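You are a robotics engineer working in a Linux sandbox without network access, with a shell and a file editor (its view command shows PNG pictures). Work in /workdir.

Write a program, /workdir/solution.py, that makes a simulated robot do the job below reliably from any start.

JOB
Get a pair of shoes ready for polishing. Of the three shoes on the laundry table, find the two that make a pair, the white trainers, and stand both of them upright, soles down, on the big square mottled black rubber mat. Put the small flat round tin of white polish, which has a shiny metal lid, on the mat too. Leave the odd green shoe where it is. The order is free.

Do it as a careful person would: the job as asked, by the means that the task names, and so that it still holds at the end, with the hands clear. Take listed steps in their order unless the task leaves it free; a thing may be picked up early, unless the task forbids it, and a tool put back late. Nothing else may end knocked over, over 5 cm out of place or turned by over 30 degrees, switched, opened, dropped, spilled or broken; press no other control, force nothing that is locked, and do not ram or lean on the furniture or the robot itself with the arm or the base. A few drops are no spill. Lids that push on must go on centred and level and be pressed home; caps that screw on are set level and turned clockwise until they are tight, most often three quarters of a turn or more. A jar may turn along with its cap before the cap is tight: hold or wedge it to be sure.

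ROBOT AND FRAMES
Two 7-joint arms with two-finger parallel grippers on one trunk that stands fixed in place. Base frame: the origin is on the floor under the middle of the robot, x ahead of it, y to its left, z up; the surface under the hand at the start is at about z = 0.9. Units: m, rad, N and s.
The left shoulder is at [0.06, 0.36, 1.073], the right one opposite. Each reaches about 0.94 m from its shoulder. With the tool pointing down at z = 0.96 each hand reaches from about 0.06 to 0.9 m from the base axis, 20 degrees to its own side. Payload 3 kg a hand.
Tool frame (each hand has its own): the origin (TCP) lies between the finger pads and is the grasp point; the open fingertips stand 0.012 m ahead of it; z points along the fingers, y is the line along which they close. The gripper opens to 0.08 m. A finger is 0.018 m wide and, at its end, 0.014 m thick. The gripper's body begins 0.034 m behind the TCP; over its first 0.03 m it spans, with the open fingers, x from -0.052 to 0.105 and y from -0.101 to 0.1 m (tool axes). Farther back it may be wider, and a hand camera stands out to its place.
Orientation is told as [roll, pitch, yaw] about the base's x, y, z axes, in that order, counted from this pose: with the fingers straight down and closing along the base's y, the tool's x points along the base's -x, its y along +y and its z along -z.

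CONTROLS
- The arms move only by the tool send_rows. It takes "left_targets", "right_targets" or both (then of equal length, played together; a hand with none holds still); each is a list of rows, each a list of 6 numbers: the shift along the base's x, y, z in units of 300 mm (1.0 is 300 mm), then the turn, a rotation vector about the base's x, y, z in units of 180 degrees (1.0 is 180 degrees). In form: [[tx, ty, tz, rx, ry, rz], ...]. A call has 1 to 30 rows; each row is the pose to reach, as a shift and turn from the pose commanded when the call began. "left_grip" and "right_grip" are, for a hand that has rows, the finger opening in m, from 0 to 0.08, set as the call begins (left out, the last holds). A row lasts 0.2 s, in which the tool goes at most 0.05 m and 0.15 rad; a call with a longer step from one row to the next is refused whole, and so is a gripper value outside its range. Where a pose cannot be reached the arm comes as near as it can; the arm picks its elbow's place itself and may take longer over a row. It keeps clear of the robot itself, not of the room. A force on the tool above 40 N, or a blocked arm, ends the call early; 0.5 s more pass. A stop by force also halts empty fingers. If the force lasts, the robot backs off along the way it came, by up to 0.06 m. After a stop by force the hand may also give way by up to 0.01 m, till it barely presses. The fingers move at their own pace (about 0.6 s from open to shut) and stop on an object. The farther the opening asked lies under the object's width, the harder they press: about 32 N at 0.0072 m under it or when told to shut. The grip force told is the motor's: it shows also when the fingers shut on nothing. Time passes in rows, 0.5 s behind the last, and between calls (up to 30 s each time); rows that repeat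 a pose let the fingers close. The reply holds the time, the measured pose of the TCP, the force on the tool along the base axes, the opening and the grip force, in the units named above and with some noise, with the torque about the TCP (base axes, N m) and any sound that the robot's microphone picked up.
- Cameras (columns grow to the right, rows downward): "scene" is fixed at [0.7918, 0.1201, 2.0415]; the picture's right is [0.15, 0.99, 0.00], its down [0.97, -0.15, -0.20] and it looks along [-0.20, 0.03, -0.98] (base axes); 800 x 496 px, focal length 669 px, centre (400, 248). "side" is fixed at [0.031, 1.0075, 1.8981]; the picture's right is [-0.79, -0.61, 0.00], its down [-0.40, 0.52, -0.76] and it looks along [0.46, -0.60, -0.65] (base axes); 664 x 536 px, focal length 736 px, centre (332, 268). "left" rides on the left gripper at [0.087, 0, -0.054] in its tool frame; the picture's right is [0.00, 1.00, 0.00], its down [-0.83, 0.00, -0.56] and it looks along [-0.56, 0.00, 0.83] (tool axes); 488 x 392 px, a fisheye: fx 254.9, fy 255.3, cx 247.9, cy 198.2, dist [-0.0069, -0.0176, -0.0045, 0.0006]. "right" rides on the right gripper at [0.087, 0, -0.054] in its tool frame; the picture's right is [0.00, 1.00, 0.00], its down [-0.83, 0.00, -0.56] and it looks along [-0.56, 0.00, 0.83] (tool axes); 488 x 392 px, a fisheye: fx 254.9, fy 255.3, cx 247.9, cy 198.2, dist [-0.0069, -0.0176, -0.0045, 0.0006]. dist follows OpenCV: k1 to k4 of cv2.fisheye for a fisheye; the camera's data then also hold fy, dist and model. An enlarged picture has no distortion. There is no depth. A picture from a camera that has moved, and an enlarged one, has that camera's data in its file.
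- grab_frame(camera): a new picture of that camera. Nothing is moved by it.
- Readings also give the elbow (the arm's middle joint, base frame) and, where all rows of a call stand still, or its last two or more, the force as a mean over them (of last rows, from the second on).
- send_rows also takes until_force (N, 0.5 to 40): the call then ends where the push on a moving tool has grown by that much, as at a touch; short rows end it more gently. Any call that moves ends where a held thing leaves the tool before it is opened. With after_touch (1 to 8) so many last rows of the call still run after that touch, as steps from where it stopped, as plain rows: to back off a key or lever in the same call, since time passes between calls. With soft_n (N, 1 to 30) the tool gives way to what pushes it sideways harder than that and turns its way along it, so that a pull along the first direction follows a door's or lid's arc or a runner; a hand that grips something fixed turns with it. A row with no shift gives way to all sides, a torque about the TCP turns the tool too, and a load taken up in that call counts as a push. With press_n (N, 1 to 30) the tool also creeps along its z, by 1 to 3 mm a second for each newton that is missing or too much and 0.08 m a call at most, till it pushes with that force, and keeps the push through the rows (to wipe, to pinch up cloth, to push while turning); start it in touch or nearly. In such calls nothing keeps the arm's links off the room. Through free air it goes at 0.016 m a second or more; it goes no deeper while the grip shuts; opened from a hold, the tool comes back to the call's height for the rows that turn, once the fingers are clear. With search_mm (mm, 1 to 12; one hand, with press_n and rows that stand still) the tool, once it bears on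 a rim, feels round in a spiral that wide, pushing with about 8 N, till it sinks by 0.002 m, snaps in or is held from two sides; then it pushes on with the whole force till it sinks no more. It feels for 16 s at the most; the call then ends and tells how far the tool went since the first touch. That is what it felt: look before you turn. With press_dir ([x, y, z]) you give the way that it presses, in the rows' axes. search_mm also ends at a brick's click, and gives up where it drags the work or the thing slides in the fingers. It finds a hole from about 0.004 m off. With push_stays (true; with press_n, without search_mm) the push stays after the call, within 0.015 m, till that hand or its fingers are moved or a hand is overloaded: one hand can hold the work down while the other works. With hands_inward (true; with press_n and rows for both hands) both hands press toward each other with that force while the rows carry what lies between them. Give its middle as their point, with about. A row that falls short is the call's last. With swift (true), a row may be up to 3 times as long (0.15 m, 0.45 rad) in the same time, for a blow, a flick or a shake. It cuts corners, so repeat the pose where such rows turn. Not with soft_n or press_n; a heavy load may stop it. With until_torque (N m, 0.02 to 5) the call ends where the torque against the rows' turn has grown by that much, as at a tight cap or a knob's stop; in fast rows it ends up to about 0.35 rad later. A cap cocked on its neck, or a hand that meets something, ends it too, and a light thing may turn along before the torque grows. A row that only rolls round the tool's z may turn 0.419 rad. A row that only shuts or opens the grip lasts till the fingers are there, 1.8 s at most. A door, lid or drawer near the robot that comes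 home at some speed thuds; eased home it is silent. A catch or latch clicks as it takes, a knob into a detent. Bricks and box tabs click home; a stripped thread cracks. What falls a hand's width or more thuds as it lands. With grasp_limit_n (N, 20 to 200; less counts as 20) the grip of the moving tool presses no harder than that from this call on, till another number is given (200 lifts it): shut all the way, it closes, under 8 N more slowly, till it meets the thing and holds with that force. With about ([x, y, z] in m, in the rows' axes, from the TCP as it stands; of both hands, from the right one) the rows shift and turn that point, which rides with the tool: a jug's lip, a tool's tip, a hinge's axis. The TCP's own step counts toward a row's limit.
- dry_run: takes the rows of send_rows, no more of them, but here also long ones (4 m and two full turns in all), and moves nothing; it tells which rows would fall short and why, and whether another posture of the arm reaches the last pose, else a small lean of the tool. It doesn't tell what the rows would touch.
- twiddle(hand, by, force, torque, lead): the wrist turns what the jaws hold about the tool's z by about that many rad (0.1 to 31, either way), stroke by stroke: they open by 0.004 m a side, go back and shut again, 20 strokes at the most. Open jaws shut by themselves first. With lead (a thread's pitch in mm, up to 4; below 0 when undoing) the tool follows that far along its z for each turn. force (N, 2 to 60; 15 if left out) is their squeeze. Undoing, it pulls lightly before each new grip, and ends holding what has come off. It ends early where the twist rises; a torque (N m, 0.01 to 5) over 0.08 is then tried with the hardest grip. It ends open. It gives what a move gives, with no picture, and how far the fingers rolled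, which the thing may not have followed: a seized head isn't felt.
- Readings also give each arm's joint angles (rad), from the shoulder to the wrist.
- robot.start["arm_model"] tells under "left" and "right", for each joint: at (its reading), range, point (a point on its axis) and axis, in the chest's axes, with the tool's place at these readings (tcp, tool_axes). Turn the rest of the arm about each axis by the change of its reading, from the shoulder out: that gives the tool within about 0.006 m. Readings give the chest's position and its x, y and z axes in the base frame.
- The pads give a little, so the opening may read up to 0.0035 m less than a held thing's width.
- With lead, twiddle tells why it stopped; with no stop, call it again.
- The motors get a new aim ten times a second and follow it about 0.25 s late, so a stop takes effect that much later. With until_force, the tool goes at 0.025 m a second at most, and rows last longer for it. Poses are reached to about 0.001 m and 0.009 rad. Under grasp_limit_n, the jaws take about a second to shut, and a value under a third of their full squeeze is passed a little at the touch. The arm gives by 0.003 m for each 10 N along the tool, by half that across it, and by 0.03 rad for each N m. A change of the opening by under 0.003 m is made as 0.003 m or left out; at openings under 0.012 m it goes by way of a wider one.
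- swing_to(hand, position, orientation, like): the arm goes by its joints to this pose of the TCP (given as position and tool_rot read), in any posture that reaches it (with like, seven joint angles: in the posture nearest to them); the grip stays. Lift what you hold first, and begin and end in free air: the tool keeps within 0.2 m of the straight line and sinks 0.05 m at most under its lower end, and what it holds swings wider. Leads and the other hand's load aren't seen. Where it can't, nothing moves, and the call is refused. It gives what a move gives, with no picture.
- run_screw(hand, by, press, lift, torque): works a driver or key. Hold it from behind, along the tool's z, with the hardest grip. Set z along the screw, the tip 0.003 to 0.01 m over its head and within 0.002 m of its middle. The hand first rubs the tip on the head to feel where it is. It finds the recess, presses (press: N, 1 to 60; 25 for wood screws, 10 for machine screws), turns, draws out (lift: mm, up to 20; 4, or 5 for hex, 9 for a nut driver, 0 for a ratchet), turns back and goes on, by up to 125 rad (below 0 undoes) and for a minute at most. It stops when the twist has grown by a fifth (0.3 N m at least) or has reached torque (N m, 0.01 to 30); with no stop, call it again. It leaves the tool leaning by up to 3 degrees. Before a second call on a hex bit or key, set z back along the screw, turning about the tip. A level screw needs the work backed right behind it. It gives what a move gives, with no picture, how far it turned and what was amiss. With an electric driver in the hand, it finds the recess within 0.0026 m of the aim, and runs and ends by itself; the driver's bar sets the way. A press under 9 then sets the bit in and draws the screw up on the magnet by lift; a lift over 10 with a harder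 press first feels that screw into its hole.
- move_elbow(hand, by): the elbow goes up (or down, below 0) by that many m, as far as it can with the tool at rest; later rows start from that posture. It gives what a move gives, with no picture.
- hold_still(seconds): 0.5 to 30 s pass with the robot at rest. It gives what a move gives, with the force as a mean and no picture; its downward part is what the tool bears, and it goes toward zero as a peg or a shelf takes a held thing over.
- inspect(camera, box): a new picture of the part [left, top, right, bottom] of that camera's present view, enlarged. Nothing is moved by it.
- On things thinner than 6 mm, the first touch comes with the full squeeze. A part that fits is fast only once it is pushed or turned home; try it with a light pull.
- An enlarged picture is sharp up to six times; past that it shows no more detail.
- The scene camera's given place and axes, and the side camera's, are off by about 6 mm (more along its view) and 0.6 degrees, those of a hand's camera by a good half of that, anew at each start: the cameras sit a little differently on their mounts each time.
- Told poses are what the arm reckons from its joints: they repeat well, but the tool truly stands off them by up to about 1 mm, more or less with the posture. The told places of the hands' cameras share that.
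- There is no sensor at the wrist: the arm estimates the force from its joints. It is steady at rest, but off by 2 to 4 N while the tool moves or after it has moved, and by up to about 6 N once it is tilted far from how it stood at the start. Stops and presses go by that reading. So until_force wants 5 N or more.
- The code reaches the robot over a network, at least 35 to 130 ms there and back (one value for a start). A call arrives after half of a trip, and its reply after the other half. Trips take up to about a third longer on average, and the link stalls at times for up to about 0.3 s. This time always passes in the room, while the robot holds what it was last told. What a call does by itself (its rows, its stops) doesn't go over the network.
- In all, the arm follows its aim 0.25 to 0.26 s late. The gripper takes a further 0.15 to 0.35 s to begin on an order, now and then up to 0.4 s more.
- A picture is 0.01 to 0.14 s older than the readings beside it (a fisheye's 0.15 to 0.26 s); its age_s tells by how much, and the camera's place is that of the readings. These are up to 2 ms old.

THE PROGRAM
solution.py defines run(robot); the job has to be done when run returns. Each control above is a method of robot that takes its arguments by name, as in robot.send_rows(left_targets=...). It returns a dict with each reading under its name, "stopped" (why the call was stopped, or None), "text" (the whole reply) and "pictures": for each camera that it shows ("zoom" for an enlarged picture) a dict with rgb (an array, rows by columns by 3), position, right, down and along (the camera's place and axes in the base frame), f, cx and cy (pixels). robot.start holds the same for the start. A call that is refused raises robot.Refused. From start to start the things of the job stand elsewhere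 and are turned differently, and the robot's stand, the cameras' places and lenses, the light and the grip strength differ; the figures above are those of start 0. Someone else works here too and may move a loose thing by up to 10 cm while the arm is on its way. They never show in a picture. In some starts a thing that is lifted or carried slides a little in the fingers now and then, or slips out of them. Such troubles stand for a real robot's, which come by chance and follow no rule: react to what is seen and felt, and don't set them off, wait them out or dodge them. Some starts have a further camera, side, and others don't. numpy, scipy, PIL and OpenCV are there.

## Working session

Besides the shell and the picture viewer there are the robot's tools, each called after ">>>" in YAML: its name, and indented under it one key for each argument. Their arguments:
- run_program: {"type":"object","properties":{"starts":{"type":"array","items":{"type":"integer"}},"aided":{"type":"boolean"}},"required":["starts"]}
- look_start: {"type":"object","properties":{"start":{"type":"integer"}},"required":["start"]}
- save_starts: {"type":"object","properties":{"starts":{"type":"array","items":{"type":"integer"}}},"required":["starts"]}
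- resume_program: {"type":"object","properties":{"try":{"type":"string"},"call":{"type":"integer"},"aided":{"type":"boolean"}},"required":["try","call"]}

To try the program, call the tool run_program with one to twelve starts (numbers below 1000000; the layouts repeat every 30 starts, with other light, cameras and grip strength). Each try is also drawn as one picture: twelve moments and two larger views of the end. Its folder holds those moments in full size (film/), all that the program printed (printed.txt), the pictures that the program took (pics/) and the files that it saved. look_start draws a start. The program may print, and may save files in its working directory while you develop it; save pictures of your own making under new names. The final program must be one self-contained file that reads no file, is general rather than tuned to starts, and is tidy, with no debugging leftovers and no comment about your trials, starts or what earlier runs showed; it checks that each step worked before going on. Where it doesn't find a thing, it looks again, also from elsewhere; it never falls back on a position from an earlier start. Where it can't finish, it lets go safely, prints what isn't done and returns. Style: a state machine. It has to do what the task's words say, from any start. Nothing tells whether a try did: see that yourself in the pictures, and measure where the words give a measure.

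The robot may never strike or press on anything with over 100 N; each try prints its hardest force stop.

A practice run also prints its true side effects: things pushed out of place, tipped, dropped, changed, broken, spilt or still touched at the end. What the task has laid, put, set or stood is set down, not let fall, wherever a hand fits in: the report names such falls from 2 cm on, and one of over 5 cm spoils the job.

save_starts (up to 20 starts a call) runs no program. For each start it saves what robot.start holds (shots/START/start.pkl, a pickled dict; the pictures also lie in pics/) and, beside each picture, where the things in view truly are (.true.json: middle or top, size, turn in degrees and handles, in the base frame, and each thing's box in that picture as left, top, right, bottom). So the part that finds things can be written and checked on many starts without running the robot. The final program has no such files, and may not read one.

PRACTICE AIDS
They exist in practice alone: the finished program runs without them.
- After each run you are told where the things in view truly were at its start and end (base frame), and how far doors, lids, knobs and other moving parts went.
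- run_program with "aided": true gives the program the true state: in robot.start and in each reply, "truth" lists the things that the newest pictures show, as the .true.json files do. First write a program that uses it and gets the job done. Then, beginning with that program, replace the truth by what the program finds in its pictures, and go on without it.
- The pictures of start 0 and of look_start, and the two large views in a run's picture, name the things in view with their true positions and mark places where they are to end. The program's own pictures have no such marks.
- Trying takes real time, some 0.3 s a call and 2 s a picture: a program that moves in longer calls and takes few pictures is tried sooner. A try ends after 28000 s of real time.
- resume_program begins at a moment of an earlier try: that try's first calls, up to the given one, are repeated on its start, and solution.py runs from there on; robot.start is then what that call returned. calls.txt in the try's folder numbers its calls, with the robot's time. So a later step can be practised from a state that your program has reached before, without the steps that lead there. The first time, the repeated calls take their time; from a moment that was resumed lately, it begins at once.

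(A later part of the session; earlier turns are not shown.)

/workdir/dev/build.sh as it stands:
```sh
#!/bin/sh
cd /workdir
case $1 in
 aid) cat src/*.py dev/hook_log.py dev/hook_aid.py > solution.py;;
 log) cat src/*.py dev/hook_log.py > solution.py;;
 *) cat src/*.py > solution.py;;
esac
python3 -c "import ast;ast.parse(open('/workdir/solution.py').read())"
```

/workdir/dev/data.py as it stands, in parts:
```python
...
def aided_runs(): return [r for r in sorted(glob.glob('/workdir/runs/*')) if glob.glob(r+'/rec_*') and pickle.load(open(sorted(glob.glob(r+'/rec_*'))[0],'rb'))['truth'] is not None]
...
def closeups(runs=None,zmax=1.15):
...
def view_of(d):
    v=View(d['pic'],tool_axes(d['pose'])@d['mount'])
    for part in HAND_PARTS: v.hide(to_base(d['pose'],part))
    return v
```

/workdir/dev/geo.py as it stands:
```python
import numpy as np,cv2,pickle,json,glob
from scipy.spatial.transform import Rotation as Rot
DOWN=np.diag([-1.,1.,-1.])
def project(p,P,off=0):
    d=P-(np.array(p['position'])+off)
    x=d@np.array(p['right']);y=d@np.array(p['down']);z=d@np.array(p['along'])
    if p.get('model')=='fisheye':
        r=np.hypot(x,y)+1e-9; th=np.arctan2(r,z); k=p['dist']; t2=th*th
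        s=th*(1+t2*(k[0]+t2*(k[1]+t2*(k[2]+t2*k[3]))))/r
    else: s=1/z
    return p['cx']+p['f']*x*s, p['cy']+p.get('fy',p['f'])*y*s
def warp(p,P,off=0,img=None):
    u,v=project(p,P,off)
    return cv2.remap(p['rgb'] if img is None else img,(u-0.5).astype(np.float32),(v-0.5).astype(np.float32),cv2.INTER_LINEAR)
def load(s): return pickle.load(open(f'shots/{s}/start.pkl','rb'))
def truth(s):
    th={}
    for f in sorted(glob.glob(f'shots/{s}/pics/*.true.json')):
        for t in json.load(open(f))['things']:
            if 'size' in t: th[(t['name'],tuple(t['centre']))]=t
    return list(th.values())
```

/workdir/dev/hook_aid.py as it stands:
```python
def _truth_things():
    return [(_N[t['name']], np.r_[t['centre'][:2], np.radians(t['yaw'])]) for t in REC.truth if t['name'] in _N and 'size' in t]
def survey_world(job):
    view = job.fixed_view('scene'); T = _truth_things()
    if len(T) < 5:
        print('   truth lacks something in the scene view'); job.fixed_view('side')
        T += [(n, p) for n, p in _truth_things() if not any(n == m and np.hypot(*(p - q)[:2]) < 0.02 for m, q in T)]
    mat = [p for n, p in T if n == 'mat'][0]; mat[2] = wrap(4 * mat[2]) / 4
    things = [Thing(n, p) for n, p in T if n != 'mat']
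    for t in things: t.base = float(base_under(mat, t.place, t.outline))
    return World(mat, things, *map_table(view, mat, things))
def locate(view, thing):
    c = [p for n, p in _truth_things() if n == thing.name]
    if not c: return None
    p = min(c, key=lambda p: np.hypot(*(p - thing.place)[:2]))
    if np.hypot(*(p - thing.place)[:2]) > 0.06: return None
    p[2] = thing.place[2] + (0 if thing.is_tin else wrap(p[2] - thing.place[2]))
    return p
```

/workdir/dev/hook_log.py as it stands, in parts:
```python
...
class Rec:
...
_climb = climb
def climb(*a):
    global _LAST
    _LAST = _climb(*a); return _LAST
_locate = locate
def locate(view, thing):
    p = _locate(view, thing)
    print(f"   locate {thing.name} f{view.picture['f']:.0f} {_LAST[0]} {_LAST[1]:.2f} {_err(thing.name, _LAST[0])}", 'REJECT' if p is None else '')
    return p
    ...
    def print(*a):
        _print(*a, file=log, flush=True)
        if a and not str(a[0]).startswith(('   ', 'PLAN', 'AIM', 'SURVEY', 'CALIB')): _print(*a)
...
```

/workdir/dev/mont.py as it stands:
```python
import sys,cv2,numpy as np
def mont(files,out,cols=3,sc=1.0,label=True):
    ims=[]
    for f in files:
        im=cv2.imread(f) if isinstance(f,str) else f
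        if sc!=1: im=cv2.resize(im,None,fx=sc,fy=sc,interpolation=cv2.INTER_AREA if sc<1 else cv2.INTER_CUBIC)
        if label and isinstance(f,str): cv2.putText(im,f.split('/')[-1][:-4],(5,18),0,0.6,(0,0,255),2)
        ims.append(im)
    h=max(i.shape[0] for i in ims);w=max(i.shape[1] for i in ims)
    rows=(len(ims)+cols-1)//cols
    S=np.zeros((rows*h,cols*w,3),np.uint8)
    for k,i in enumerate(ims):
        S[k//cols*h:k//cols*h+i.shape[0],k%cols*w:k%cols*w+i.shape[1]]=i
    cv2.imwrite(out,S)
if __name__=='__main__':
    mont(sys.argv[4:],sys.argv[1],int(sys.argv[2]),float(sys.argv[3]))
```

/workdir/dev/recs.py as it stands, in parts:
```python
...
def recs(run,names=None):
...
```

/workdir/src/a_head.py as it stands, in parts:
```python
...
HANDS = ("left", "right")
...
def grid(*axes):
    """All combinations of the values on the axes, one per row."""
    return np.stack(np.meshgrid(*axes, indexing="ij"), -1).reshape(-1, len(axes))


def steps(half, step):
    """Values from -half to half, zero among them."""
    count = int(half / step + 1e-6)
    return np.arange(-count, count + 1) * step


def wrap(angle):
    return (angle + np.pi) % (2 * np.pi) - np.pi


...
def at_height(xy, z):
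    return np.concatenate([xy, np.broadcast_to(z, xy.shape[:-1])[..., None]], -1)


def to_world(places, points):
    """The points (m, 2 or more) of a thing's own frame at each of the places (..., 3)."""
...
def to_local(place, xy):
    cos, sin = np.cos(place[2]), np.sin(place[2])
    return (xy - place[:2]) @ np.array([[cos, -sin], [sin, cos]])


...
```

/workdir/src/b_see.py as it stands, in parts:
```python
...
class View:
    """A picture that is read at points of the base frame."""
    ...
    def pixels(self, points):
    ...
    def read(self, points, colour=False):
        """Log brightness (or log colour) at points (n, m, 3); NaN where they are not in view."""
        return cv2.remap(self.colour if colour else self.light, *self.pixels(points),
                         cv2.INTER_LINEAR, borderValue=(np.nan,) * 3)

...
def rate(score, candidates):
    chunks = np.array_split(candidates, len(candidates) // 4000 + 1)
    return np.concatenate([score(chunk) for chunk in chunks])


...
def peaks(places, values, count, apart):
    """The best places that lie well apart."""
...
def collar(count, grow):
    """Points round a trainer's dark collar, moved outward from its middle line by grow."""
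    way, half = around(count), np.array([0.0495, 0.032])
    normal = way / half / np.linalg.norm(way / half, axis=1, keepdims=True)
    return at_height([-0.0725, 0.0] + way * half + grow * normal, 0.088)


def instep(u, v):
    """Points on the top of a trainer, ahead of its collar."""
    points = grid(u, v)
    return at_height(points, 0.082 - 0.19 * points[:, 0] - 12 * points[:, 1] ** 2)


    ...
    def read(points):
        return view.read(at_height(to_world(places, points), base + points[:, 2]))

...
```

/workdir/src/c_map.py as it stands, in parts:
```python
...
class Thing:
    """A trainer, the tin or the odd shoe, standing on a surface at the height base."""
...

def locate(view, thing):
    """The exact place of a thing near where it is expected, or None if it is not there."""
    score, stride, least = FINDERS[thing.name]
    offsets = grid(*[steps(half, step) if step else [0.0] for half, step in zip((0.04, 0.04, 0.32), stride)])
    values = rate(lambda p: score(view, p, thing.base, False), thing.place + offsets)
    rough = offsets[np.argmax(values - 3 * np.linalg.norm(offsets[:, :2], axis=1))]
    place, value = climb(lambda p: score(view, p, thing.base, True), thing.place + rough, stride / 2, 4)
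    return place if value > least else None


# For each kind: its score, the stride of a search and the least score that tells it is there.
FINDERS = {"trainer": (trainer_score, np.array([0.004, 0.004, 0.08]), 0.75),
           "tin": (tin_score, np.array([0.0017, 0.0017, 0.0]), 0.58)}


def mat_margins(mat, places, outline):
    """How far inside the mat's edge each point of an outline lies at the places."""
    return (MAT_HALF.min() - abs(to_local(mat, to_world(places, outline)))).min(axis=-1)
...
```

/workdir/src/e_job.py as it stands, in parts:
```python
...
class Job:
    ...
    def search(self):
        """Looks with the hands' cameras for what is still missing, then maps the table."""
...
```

```bash
cd /workdir && for s in 5 3 12; do echo == $s; grep -v ' pic \| t=.*w 0\.0' runs/011_start$s/log.txt | cut -c1-230; done
```

```text
== 5
   #2 t=3.1 swing left [-0.44, -0.859, 0.016, 2.578, 0.012, 1.422, -0.431] 
   #3 t=5.0 swing right [-0.405, -0.855, -0.01, 2.576, -0.007, 1.422, -0.412] 
   #5 t=7.7 swing right [0.072, -0.073, 0.049, 1.695, 0.0, 1.517, 0.124] 
CALIB [-0.006  0.018  0.   ] {'left': (array([ 0.003,  0.002, -0.002]), 1.0), 'right': (array([-0.003,  0.007,  0.004]), 1.09)}
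   #10 t=13.0 swing right [-0.405, -0.859, -0.01, 2.578, -0.009, 1.419, -0.41] 
   locate trainer f2464 [0.795 0.099 0.045] 1.43 <2,-6,2> 
   locate trainer f1577 [0.575 0.13  1.55 ] 1.49 <5,-5,-1> 
   locate tin f4548 [0.747 0.465 0.   ] 0.82 <5,-15,-0> 
SURVEY mat [ 0.691 -0.277 -0.008] <1,-2,-0> odd shoe[ 0.815  0.322 -3.054]<6,-16,7> trainer[0.795 0.099 0.045]<2,-6,2> trainer[0.575 0.13  1.55 ]<5,-5,-1> tin[0.747 0.465 0.   ]<5,-15,-0>
PLAN trainer right turn 0 p 0.00 r 0.00 drag False h 0.04 relay False cost 3.2 [0.575 0.13  1.55 ] [ 0.58  -0.003  1.55 ] [ 0.58  -0.003  1.55 ] [ 0.69  -0.402 -0.008]
   #15 t=24.5 swing right [0.735, 0.147, 0.01, 1.705, -0.005, 1.29, -0.805] 
   locate trainer f255 [0.569 0.135 1.57 ] 1.69 <-1,-0,-0> 
   locate trainer f255 [0.569 0.136 1.57 ] 1.47 <-1,1,-0> 
AIM [0.569 0.136 1.57 ] <-1,1,-0> GRIP
   #34 t=60.6 swing right [-0.403, -0.859, -0.01, 2.578, -0.009, 1.421, -0.408] 
   locate trainer f2464 [0.795 0.099 0.045] 1.42 <2,-6,2> 
   locate trainer f2075 [ 0.689 -0.404 -0.005] 1.19 <-1,1,-0> 
   locate tin f4548 [0.747 0.465 0.   ] 0.82 <5,-15,-0> 
SURVEY mat [ 0.691 -0.277 -0.006] <1,-2,-0> odd shoe[ 0.815  0.321 -3.056]<6,-17,7> trainer[0.795 0.099 0.045]<2,-6,2> trainer[ 0.689 -0.404 -0.005]<-1,1,-0> tin[0.747 0.465 0.   ]<5,-15,-0>
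PLAN trainer right turn 3 p 0.48 r 0.00 drag False h 0.04 relay False cost 4.6 [0.795 0.099 0.045] [ 0.743 -0.087  0.019] [ 0.743 -0.087  0.019] [ 0.691 -0.272 -0.006]
   #39 t=70.9 swing right [0.394, 0.264, 0.244, 1.682, -0.433, 0.838, -2.339] 
   locate trainer f255 [0.792 0.104 0.02 ] 1.46 <-1,-1,0> 
   locate trainer f255 [0.792 0.103 0.02 ] 1.53 <-1,-2,0> 
AIM [0.792 0.103 0.02 ] <-1,-2,0> GRIP
   #58 t=104.3 swing right [-0.408, -0.855, -0.007, 2.574, -0.007, 1.424, -0.412] 
   locate trainer f2175 [ 0.684 -0.275  0.055] 0.76 <-9,-2,3> 
   locate trainer f2062 [ 0.69  -0.404 -0.005] 1.28 <0,1,-0> 
   locate tin f4548 [0.747 0.465 0.   ] 0.82 <5,-15,-0> 
SURVEY mat [ 0.691 -0.277 -0.006] <1,-2,-0> odd shoe[ 0.813  0.321 -3.057]<4,-17,7> trainer[ 0.684 -0.275  0.055]<-9,-2,3> trainer[ 0.69  -0.404 -0.005]<0,1,-0> tin[0.747 0.465 0.   ]<5,-15,-0>
PLAN tin left turn 0 p 0.00 r 0.00 drag False h 0.04 relay False cost 1.4 [0.747 0.465 5.498] [0.58  0.465 5.498] [0.58  0.465 5.498] [ 0.592 -0.141  5.492]
   #63 t=112.2 swing left [-0.208, 0.15, 0.061, 1.698, -0.01, 1.292, -0.927] 
   locate tin f255 [0.742 0.483 5.498] 0.76 <-0,3,0> 
   locate tin f255 [0.74  0.483 5.498] 0.79 <-2,3,0> 
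AIM [0.74  0.483 5.498] <-2,3,0> GRIP
   #82 t=151.0 swing left [-0.405, -0.859, -0.012, 2.58, -0.003, 1.419, -0.412] 
   locate trainer f2175 [ 0.684 -0.275  0.055] 0.76 <-9,-2,3> 
   locate trainer f2075 [ 0.689 -0.404 -0.005] 1.19 <-1,1,-0> 
   locate tin f3431 [ 0.596 -0.146  0.   ] 0.94 <2,-2,-0> 
SURVEY mat [ 0.691 -0.277 -0.006] <1,-2,-0> odd shoe[ 0.815  0.321 -3.055]<6,-17,7> trainer[ 0.684 -0.275  0.055]<-9,-2,3> trainer[ 0.689 -0.404 -0.005]<-1,1,-0> tin[ 0.596 -0.146  0.   ]<2,-2,-0>
Both trainers and the tin are on the mat.
== 3
   #1 t=1.9 swing left [-0.443, -0.857, 0.017, 2.576, 0.014, 1.422, -0.431] 
   #2 t=3.8 swing right [-0.438, -0.86, 0.014, 2.578, 0.01, 1.421, -0.433] 
   #4 t=6.2 swing right [0.269, -0.068, 0.047, 1.688, 0.0, 1.522, 0.312] 
CALIB [0.012 0.003 0.   ] {'left': (array([0.001, 0.001, 0.   ]), 1.11), 'right': (array([-0.001,  0.001, -0.   ]), 1.22)}
   #7 t=9.7 swing right [-0.44, -0.859, 0.016, 2.578, 0.01, 1.419, -0.435] 
   locate trainer f2148 [0.841 0.241 6.225] 1.41 <-1,1,2> 
   locate trainer f1828 [0.573 0.26  1.735] 1.48 <-1,1,0> 
   locate tin f4710 [0.54  0.597 0.   ] 0.77 <-2,-4,0> 
SURVEY mat [ 0.684 -0.189  0.293] <1,3,1> odd shoe[0.822 0.524 2.866]<-1,-5,2> trainer[0.841 0.241 6.225]<-1,1,2> trainer[0.573 0.26  1.735]<-1,1,0> tin[0.54  0.597 0.   ]<-2,-4,0>
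PLAN trainer right turn 0 p 0.00 r -0.11 drag False h 0.04 relay False cost 3.8 [0.573 0.26  1.735] [ 0.646 -0.025  1.014] [ 0.646 -0.025  1.014] [ 0.72  -0.309  0.293]
   #12 t=18.5 swing right [0.838, 0.166, 0.051, 1.7, -0.087, 1.192, -0.82] 
   locate trainer f255 [0.574 0.259 1.72 ] 1.55 <-0,0,-0> 
   locate trainer f255 [0.574 0.26  1.725] 1.36 <-0,1,-0> 
AIM [0.574 0.26  1.725] <-0,1,-0> GRIP
   #31 t=54.9 swing right [-0.405, -0.853, -0.01, 2.576, -0.007, 1.421, -0.415] 
   locate trainer f2148 [0.841 0.241 6.225] 1.41 <-1,1,2> 
   locate trainer f2380 [ 0.721 -0.307  0.31 ] 1.25 <1,4,1> 
   locate tin f4710 [0.539 0.597 0.   ] 0.77 <-3,-4,0> 
SURVEY mat [ 0.683 -0.189  0.295] <0,3,1> odd shoe[0.822 0.524 2.866]<-1,-5,2> trainer[0.841 0.241 6.225]<-1,1,2> trainer[ 0.721 -0.307  0.31 ]<1,4,1> tin[0.539 0.597 0.   ]<-3,-4,0>
PLAN trainer left turn 3 p 0.24 r 0.11 drag False h 0.04 relay False cost 4.2 [0.841 0.241 6.225] [0.752 0.025 6.402] [0.752 0.025 6.402] [ 0.662 -0.191  6.578]
   #36 t=65.7 swing left [-0.105, 0.215, 0.258, 1.693, 0.045, 0.995, -3.094] 
   locate trainer f255 [0.841 0.24  6.2  ] 1.51 <-1,-0,0> 
   locate trainer f255 [0.841 0.24  6.2  ] 1.52 <-1,-0,0> 
AIM [0.841 0.24  6.2  ] <-1,-0,0> GRIP
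   #55 t=99.5 swing left [-0.4, -0.857, -0.012, 2.576, -0.01, 1.421, -0.408] 
   locate trainer f2380 [ 0.718 -0.308  0.295] 1.07 <-2,3,-0> 
   locate trainer f2500 [ 0.664 -0.189  0.32 ] 1.22 <1,3,0> 
   locate tin f4710 [0.54  0.597 0.   ] 0.76 <-2,-4,0> 
SURVEY mat [ 0.683 -0.189  0.295] <0,3,1> odd shoe[0.822 0.524 2.866]<-1,-5,2> trainer[ 0.718 -0.308  0.295]<-2,3,-0> trainer[ 0.664 -0.189  0.32 ]<1,3,0> tin[0.54  0.597 0.   ]<-2,-4,0>
PLAN tin left turn 0 p 0.00 r 0.00 drag False h 0.04 relay False cost 1.5 [0.54  0.597 5.498] [0.54  0.426 5.498] [0.54  0.426 5.498] [ 0.548 -0.089  5.531]
   #60 t=107.1 swing left [-0.435, -0.077, -0.024, 1.979, -0.002, 1.243, -1.243] 
   locate tin f255 [0.542 0.602 5.498] 0.88 <0,1,0> 
   locate tin f255 [0.541 0.603 5.498] 0.92 <-1,2,0> 
AIM [0.541 0.603 5.498] <-1,2,0> GRIP
   #79 t=143.2 swing left [-0.403, -0.855, -0.012, 2.574, -0.007, 1.422, -0.41] 
   locate trainer f2380 [ 0.718 -0.308  0.295] 1.07 <-2,3,-0> 
   locate trainer f2500 [ 0.664 -0.189  0.32 ] 1.22 <1,3,0> 
   locate tin f3711 [ 0.55  -0.089  0.   ] 0.94 <0,2,-0> 
SURVEY mat [ 0.683 -0.189  0.293] <0,3,1> odd shoe[0.822 0.524 2.867]<-1,-5,2> trainer[ 0.718 -0.308  0.295]<-2,3,-0> trainer[ 0.664 -0.189  0.32 ]<1,3,0> tin[ 0.55  -0.089  0.   ]<0,2,-0>
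Both trainers and the tin are on the mat.
== 12
   #1 t=1.9 swing left [-0.407, -0.859, -0.007, 2.578, -0.009, 1.421, -0.41] 
   #3 t=4.8 swing right [-0.405, -0.859, -0.009, 2.578, -0.01, 1.419, -0.41] 
   #5 t=7.9 swing right [0.094, -0.073, 0.049, 1.693, 0.0, 1.522, 0.143] 
CALIB [-0.002  0.017  0.   ] {'left': (array([ 0.001, -0.005,  0.003]), 1.26), 'right': (array([ 0.003, -0.001,  0.002]), 1.3)}
   #10 t=13.6 swing right [-0.405, -0.86, -0.009, 2.578, -0.009, 1.419, -0.412] 
   locate trainer f1686 [0.563 0.172 4.355] 1.43 <1,-1,-0> 
   locate trainer f1423 [0.801 0.349 3.775] 1.48 <-0,-4,0> 
   locate tin f3592 [0.605 0.402 0.   ] 0.87 <3,-2,-0> 
SURVEY mat [ 0.693 -0.264  0.087] <-2,-2,-0> odd shoe[ 0.652  0.552 -3.032]<8,-8,1> trainer[0.563 0.172 4.355]<1,-1,-0> trainer[0.801 0.349 3.775]<-0,-4,0> tin[0.605 0.402 0.   ]<3,-2,-0>
PLAN trainer right turn 3 p -0.24 r 0.00 drag False h 0.04 relay False cost 2.2 [0.563 0.172 4.355] [ 0.633 -0.109  3.792] [ 0.633 -0.109  3.792] [ 0.704 -0.389  3.228]
   #15 t=23.9 swing right [0.979, 0.209, -0.199, 1.684, 0.164, 1.038, -0.492] 
   locate trainer f255 [0.561 0.172 4.345] 1.25 <-1,-1,-1> 
   locate trainer f255 [0.544 0.131 4.68 ] 0.52 <-18,-42,18> REJECT
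trainer: it is no longer there
AIM [0.561 0.172 4.345] <-1,-1,-1> LET_GO
   #25 t=36.8 swing right [-0.407, -0.853, -0.01, 2.573, -0.007, 1.424, -0.414] 
   locate trainer f1423 [0.801 0.349 3.78 ] 1.46 <-0,-4,1> 
   locate trainer f1699 [0.58  0.096 4.355] 1.36 <-0,-1,1> 
   locate tin f3592 [0.605 0.402 0.   ] 0.87 <3,-2,-0> 
SURVEY mat [ 0.693 -0.264  0.087] <-2,-2,-0> odd shoe[ 0.652  0.552 -3.032]<8,-8,1> trainer[0.801 0.349 3.78 ]<-0,-4,1> trainer[0.58  0.096 4.355]<-0,-1,1> tin[0.605 0.402 0.   ]<3,-2,-0>
PLAN trainer right turn 3 p 0.00 r 0.00 drag False h 0.04 relay False cost 1.3 [0.58  0.096 4.355] [ 0.642 -0.146  3.792] [ 0.642 -0.146  3.792] [ 0.704 -0.389  3.228]
   #30 t=46.7 swing right [0.738, 0.148, -0.009, 1.7, 0.005, 1.295, -0.483] 
   locate trainer f255 [0.58  0.097 4.35 ] 1.33 <-0,-0,0> 
   locate trainer f255 [0.58  0.097 4.35 ] 1.43 <0,0,0> 
AIM [0.58  0.097 4.35 ] <0,0,0> GRIP
   #49 t=79.8 swing right [-0.405, -0.859, -0.014, 2.58, -0.005, 1.421, -0.414] 
   locate trainer f1423 [0.801 0.349 3.78 ] 1.45 <-0,-4,1> 
   locate trainer f1956 [ 0.695 -0.393  3.24 ] 1.16 <-4,-4,2> 
   locate tin f3592 [0.605 0.402 0.   ] 0.84 <3,-2,-0> 
SURVEY mat [ 0.693 -0.265  0.087] <-2,-3,-0> odd shoe[ 0.652  0.552 -3.032]<8,-8,1> trainer[0.801 0.349 3.78 ]<-0,-4,1> trainer[ 0.695 -0.393  3.24 ]<-4,-4,2> tin[0.605 0.402 0.   ]<3,-2,-0>
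PLAN trainer left turn 0 p 0.24 r 0.00 drag False h 0.04 relay True cost 6.6 [0.801 0.349 3.78 ] [0.715 0.19  3.723] [0.715 0.19  3.723] [0.63  0.03  3.665]
   #54 t=93.2 swing left [-0.162, 0.197, 0.218, 1.696, -0.223, 1.075, -2.367] 
   locate trainer f255 [0.799 0.352 3.77 ] 1.65 <-2,-1,0> 
   locate trainer f255 [0.801 0.353 3.78 ] 1.59 <-0,0,1> 
AIM [0.801 0.353 3.78 ] <-0,0,1> GRIP
trainer: it slipped out of the fingers
   #72 t=121.9 swing left [-0.408, -0.855, -0.01, 2.574, -0.005, 1.424, -0.414] 
   locate trainer f1600 [0.652 0.073 3.695] 1.48 <-1,-1,1> 
   locate trainer f1956 [ 0.694 -0.393  3.24 ] 1.16 <-5,-4,2> 
   locate tin f3592 [0.605 0.402 0.   ] 0.85 <3,-2,-0> 
SURVEY mat [ 0.693 -0.264  0.087] <-2,-2,-0> odd shoe[ 0.652  0.552 -3.032]<8,-8,1> trainer[0.652 0.073 3.695]<-1,-1,1> trainer[ 0.694 -0.393  3.24 ]<-5,-4,2> tin[0.605 0.402 0.   ]<3,-2,-0>
PLAN trainer right turn 0 p 0.24 r 0.00 drag False h 0.04 relay False cost 3.2 [0.652 0.073 3.695] [ 0.672 -0.093  3.462] [ 0.672 -0.093  3.462] [ 0.693 -0.26   3.228]
   #77 t=131.8 swing right [0.278, 0.216, 0.394, 1.698, -0.124, 1.005, -2.99] 
   locate trainer f255 [0.653 0.076 3.685] 1.60 <-0,2,0> 
   locate trainer f255 [0.653 0.076 3.68 ] 1.56 <-0,2,-0> 
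AIM [0.653 0.076 3.68 ] <-0,2,-0> GRIP
   #96 t=163.8 swing right [-0.408, -0.859, -0.007, 2.576, -0.007, 1.422, -0.407] 
   locate trainer f1939 [ 0.686 -0.263  3.26 ] 1.28 <-3,-3,2> 
   locate trainer f1956 [ 0.695 -0.393  3.245] 1.18 <-4,-4,2> 
   locate tin f3592 [0.605 0.402 0.   ] 0.86 <3,-2,-0> 
SURVEY mat [ 0.693 -0.264  0.087] <-2,-2,-0> odd shoe[ 0.651  0.552 -3.027]<7,-8,2> trainer[ 0.686 -0.263  3.26 ]<-3,-3,2> trainer[ 0.695 -0.393  3.245]<-4,-4,2> tin[0.605 0.402 0.   ]<3,-2,-0>
PLAN tin left turn 0 p 0.00 r 0.00 drag False h 0.04 relay False cost 1.6 [0.605 0.402 1.047] [0.593 0.132 0.174] [0.593 0.132 0.174] [ 0.582 -0.139 -0.699]
   #101 t=171.3 swing left [-0.148, -0.044, 0.072, 1.941, 0.003, 1.244, 0.967] 
   locate tin f255 [0.604 0.407 1.047] 0.82 <2,3,-0> 
   locate tin f255 [0.603 0.407 1.047] 0.83 <1,3,-0> 
AIM [0.603 0.407 1.047] <1,3,-0> GRIP
   #120 t=206.8 swing left [-0.403, -0.855, -0.01, 2.576, -0.007, 1.419, -0.407] 
   locate trainer f1939 [ 0.686 -0.263  3.26 ] 1.27 <-3,-3,2> 
   locate trainer f1956 [ 0.695 -0.393  3.24 ] 1.19 <-4,-4,2> 
   locate tin f3984 [ 0.576 -0.137  0.   ] 0.86 <-1,-1,0> 
SURVEY mat [ 0.693 -0.265  0.087] <-2,-3,-0> odd shoe[ 0.65   0.552 -3.031]<6,-8,1> trainer[ 0.686 -0.263  3.26 ]<-3,-3,2> trainer[ 0.695 -0.393  3.24 ]<-4,-4,2> tin[ 0.576 -0.137  0.   ]<-1,-1,0>
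Both trainers and the tin are on the mat.
```

View /workdir/runs/011_start12/film.png

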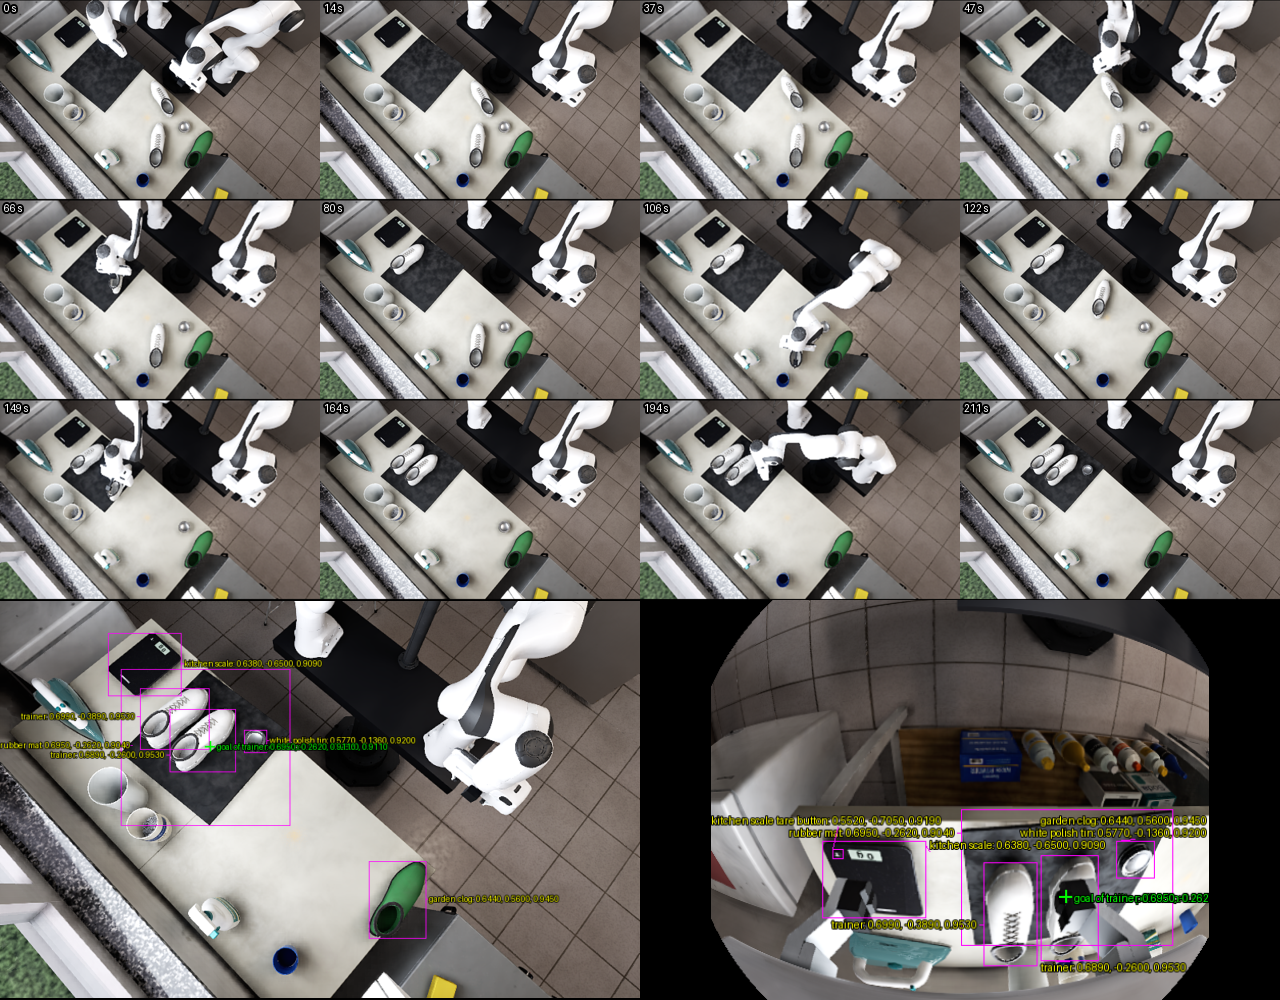

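```bash
cd /workdir && export OMP_NUM_THREADS=1 && cat > dev/t21.py <<'E'
from data import *
run='/workdir/runs/011_start5'; ims=[]
for d in recs(run,['zoom']):
    if not 58<d['n']<62: continue
    v=View(d['pic'],[-0.006,0.018,0]); im=d['pic']['rgb'][:,:,::-1].copy()
    for p in ([0.684,-0.275,0.055],[0.69,-0.404,-0.005]):
        c=np.vstack([collar(32,0),instep(np.linspace(-.01,.06,8),[-.015,.015]),instep(np.linspace(.072,.09,3),[-.008,.008])])
        for a,b in zip(*v.pixels(at_height(to_world(np.array(p),c),0.908+c[:,2]))): cv2.circle(im,(int(round(a)),int(round(b))),2,(0,0,255),-1)
    ims.append(im)
mont(ims,'dev/m.png',2)
D=closeups()
for kind in ('tin','trainer'):
  for h in HANDS:
    E=[]
    for d in D:
        if d['kind']==kind and d['name']==h and d['pose'][2]<1.07 and d['tilt']<1:
            p=locate(view_of(d),Thing(kind,d['place'],d['base']))
            if p is not None: E.append((p-d['place'])[:2]*1e3)
    if E: print(kind,h,len(E),np.median(E,0),np.std(E,0))
E
python3 -W ignore dev/t21.py
```

```text
tin left 29 [-0.213  1.7  ] [1.06  1.347]
tin right 2 [-0.797 -1.169] [0.053 0.319]
trainer left 36 [-0.25  0.  ] [0.728 1.36 ]
trainer right 32 [0. 0.] [3.176 1.732]
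```

View /workdir/dev/m.png

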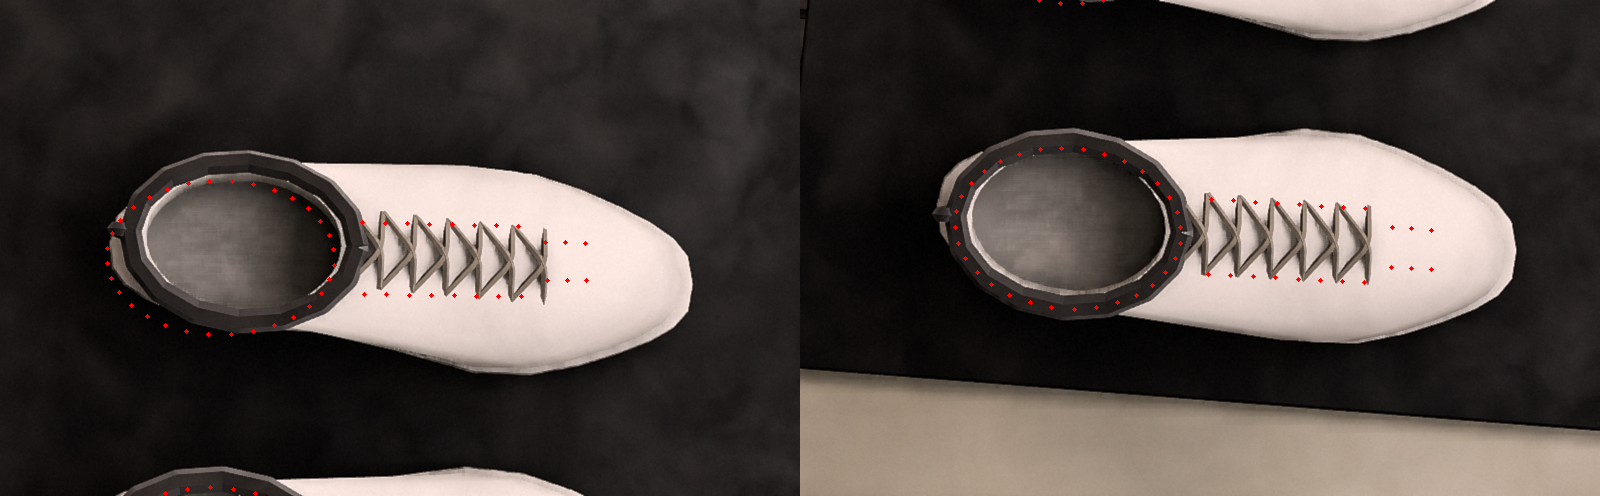

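```bash
cd /workdir && export OMP_NUM_THREADS=1 && python3 - <<'E'
s=open('src/c_map.py').read()
i=s.index('def locate('); j=s.index('# For each kind')
s=s[:i]+'''def locate(view, thing):
    """The exact place of a thing near where it is expected, or None if it is not there."""
    score, stride, least = FINDERS[thing.name]

    def fit(places, sharp=True):
        surprise = np.linalg.norm((places - thing.place)[:, :2], axis=1)
        return score(view, places, thing.base, sharp) - 2 * surprise

    places = thing.place + grid(*[steps(half, step) if step else [0.0]
                                  for half, step in zip((0.04, 0.04, 0.32), stride)])
    rough = peaks(places, rate(lambda p: fit(p) + fit(p, sharp=False), places), 8, 0.005)
    place, value = max((climb(fit, start, stride / 2, 4) for start in rough),
                       key=lambda result: result[1], default=(None, 0.0))
    return place if value > least else None


'''+s[j:]
open('src/c_map.py','w').write(s)
s=open('dev/hook_log.py').read()
s=s.replace("""    global _LAST
    _LAST = _climb(*a); return _LAST""","""    _ALL.append(_climb(*a)); return _ALL[-1]
_ALL = []""").replace("""    p = _locate(view, thing)
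""","""    _ALL.clear(); p = _locate(view, thing); _LAST = max(_ALL, key=lambda r: r[1], default=(thing.place, 0))
""")
open('dev/hook_log.py','w').write(s)
E
cat > dev/t22.py <<'E'
from data import *
import re,time
_c=climb; ALL=[]
def climb(*a): ALL.append(_c(*a)); return ALL[-1]
import recs as R_; R_.climb=climb
rng=np.random.default_rng(0)
def test(v,kind,place,base,sd):
    ALL.clear(); p=locate(v,Thing(kind,place+rng.normal(size=3)*sd*[1,1,6*(kind!='tin')],base)); b=max(ALL,key=lambda r:r[1],default=(place,0))
    F=[0]
    for k in range(3):
        a=rng.uniform(0,7); r=rng.uniform(0.05,0.1); ALL.clear(); locate(v,Thing(kind,place+[r*np.cos(a),r*np.sin(a),rng.normal()*0.1],base))
        q=max(ALL,key=lambda r:r[1],default=(place,0))
        if np.hypot(*(q[0]-b[0])[:2])>0.008: F.append(q[1])
    return b[0],b[1],max(F)
if sys.argv[1]=='zoom':
  for run in glob.glob('/workdir/runs/011*'):
    sh=np.array(re.search(r'CALIB \[([^\]]*)\]',open(run+'/log.txt').read()).group(1).split(),float); out=[]
    for d in recs(run,['zoom']):
        v=View(d['pic'],sh); n,p,z,_=min([t for t in d['T'] if t[0] in FINDERS],key=lambda t:np.hypot(*(np.ravel(v.pixels(at_height(t[1][None,:2],0.93)))-[400,248])))
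        t0=time.time(); q,s,f=test(v,n,p,z,0.005); out.append(f'{n[:2]}{((q-p)[:2]*1e3).round()} {s:.2f}/{f:.2f}')
    print(run[14:],*out,time.time()-t0)
else:
  D=closeups([r for r in aided_runs() if '/011' not in r])
  for kind in FINDERS:
    R=[]
    for d in D:
        if d['kind']!=kind or d['tilt']>1 or (d['run'],d['n']) in (('009_start8',18),): continue
        p,s,f=test(view_of(d),kind,d['place'],d['base'],0.006 if d['pose'][2]>1.07 else 0.002)
        e=to_local(d['place'],to_world(p,np.array([[-0.018,0]]))[0])-[-0.018,0] if kind=='trainer' else (p-d['place'])[:2]
        R.append([*e*1e3,np.degrees(wrap(p[2]-d['place'][2])),s,f])
        if abs(e[1])>.004 or abs(e[0])>.005 or s<FINDERS[kind][2]+.1 or f>FINDERS[kind][2]: print(d['run'],d['n'],np.array(R[-1]),d['pose'][2:])
    print(kind); print(np.percentile(R,[0,5,50,95,100],axis=0))
E
(python3 -W ignore dev/t22.py zoom > /tmp/a0.txt 2>&1 & python3 -W ignore dev/t22.py close > /tmp/a1.txt 2>&1; wait); cat /tmp/a0.txt /tmp/a1.txt
```

```text
011_start3 tr[-1.  2.] 1.41/0.24 tr[-1.  1.] 1.45/0.30 ti[-2.  1.] 0.81/0.17 tr[-1.  2.] 1.40/0.28 tr[1. 5.] 1.23/0.23 ti[-2. -1.] 0.88/0.40 tr[1. 4.] 1.26/0.44 tr[1. 4.] 1.20/0.43 ti[-2. -1.] 0.88/0.30 tr[1. 4.] 1.24/0.64 tr[1. 3.] 1.21/0.39 ti[0. 3.] 0.94/0.16 0.41080164909362793
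011_start5 tr[ 2. -6.] 1.42/0.23 tr[ 5. -4.] 1.46/0.25 ti[  5. -14.] 0.79/0.16 tr[ 2. -6.] 1.41/0.28 tr[0. 2.] 1.27/0.33 ti[  5. -14.] 0.80/0.13 tr[1. 1.] 1.28/0.69 tr[0. 2.] 1.27/0.67 ti[  5. -14.] 0.79/0.04 tr[1. 1.] 1.27/0.26 tr[0. 2.] 1.29/0.46 ti[ 1. -3.] 0.84/0.15 0.40807008743286133
011_start12 tr[ 0. -1.] 1.42/0.14 tr[-0. -3.] 1.46/0.22 ti[ 3. -2.] 0.85/0.31 tr[-0. -3.] 1.45/0.06 tr[-0. -0.] 1.36/0.14 ti[ 3. -1.] 0.83/0.25 tr[-0. -3.] 1.44/0.42 tr[-4. -3.] 1.14/0.16 ti[ 3. -1.] 0.84/0.12 tr[-1. -0.] 1.48/0.30 tr[-4. -3.] 1.14/0.22 ti[ 3. -2.] 0.83/0.09 tr[-3. -2.] 1.26/0.41 tr[-4. -4.] 1.16/0.60 ti[ 3. -2.] 0.83/0.20 tr[-3. -2.] 1.25/0.41 tr[-4. -3.] 1.17/0.16 ti[-1.  0.] 0.83/0.17 0.4296116828918457
008_start4 18 [-6.516 -1.678  2.734  0.716  0.378] [1.019 0.004 0.    0.091]
008_start4 29 [-3.367 -0.699  0.515  0.835  0.695] [ 1.033  0.002 -0.48   0.105]
009_start11 38 [-6.233 -2.517 -0.484  0.52   0.342] [ 1.021 -0.108  0.004  1.147]
trainer
[[-6.516 -3.064 -1.414  0.52   0.   ]
 [-3.352 -1.604 -0.956  0.997  0.129]
 [-0.162  0.086 -0.125  1.427  0.342]
 [ 1.857  1.701  0.602  1.609  0.579]
 [ 3.269  3.719  2.734  1.722  0.739]]
009_start11 63 [-3.408 -0.946  0.     0.671  0.239] [ 1.08   0.005 -0.002  0.007]
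tin
[[-3.408 -2.609  0.     0.671  0.029]
 [-2.851 -1.303  0.     0.717  0.037]
 [-0.554  1.028  0.     0.823  0.159]
 [ 1.097  2.557  0.     0.919  0.385]
 [ 1.487  2.871  0.     0.948  0.456]]
```

```bash
cd /workdir && dev/build.sh log && python3 -c "import solution" && cat > dev/sum.py <<'E'
import sys,glob,re,numpy as np
for run in sorted(sum((glob.glob('/workdir/runs/'+a) for a in sys.argv[1:]),[]),key=lambda r:(r.split('_')[0],int(r.split('start')[1]))):
    L=open(run+'/log.txt').read().splitlines()
    loc=[(l.split()[1],l.split()[2]=='f255' or int(l.split()[2][1:])<300,float(re.search(r'\] (-?[\d.]+)',l).group(1)),'REJECT' in l) for l in L if l.startswith('   locate')]
    lo=lambda k,c:min([s for n,h,s,r in loc if n==k and h==c and not r],default=0)
    print(run[14:],'plans',sum(l.startswith('PLAN') for l in L),'cost',max([float(re.search(r'cost ([\d.]+)',l).group(1)) for l in L if l.startswith('PLAN') and 'cost' in l],default=0),'min zoom tr/tin',lo('trainer',False),lo('tin',False),'close',lo('trainer',True),lo('tin',True),'rej',[(n[:2],'c' if h else 'z',s) for n,h,s,r in loc if r])
    for l in L:
        if re.search(r'LOOKOUT|SHORT|REFUSED|NONE|refused|^tin:|^trainer:|Not seen|h 0.125|drag True|SOUND',l): print('      ',l[:200])
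        elif l.startswith(('AIM','SURVEY mat')):
            e=[np.array(x.split(','),float) for x in re.findall(r'<([^>]*)>',l)]
            if e and (max(np.hypot(*x[:2]) for x in e)>(5 if l[0]=='A' else 22) or max(abs(x[2]) for x in e)>(3 if l[0]=='A' else 10)): print('      ',l[:260])
E
```

```text
(no output)
```

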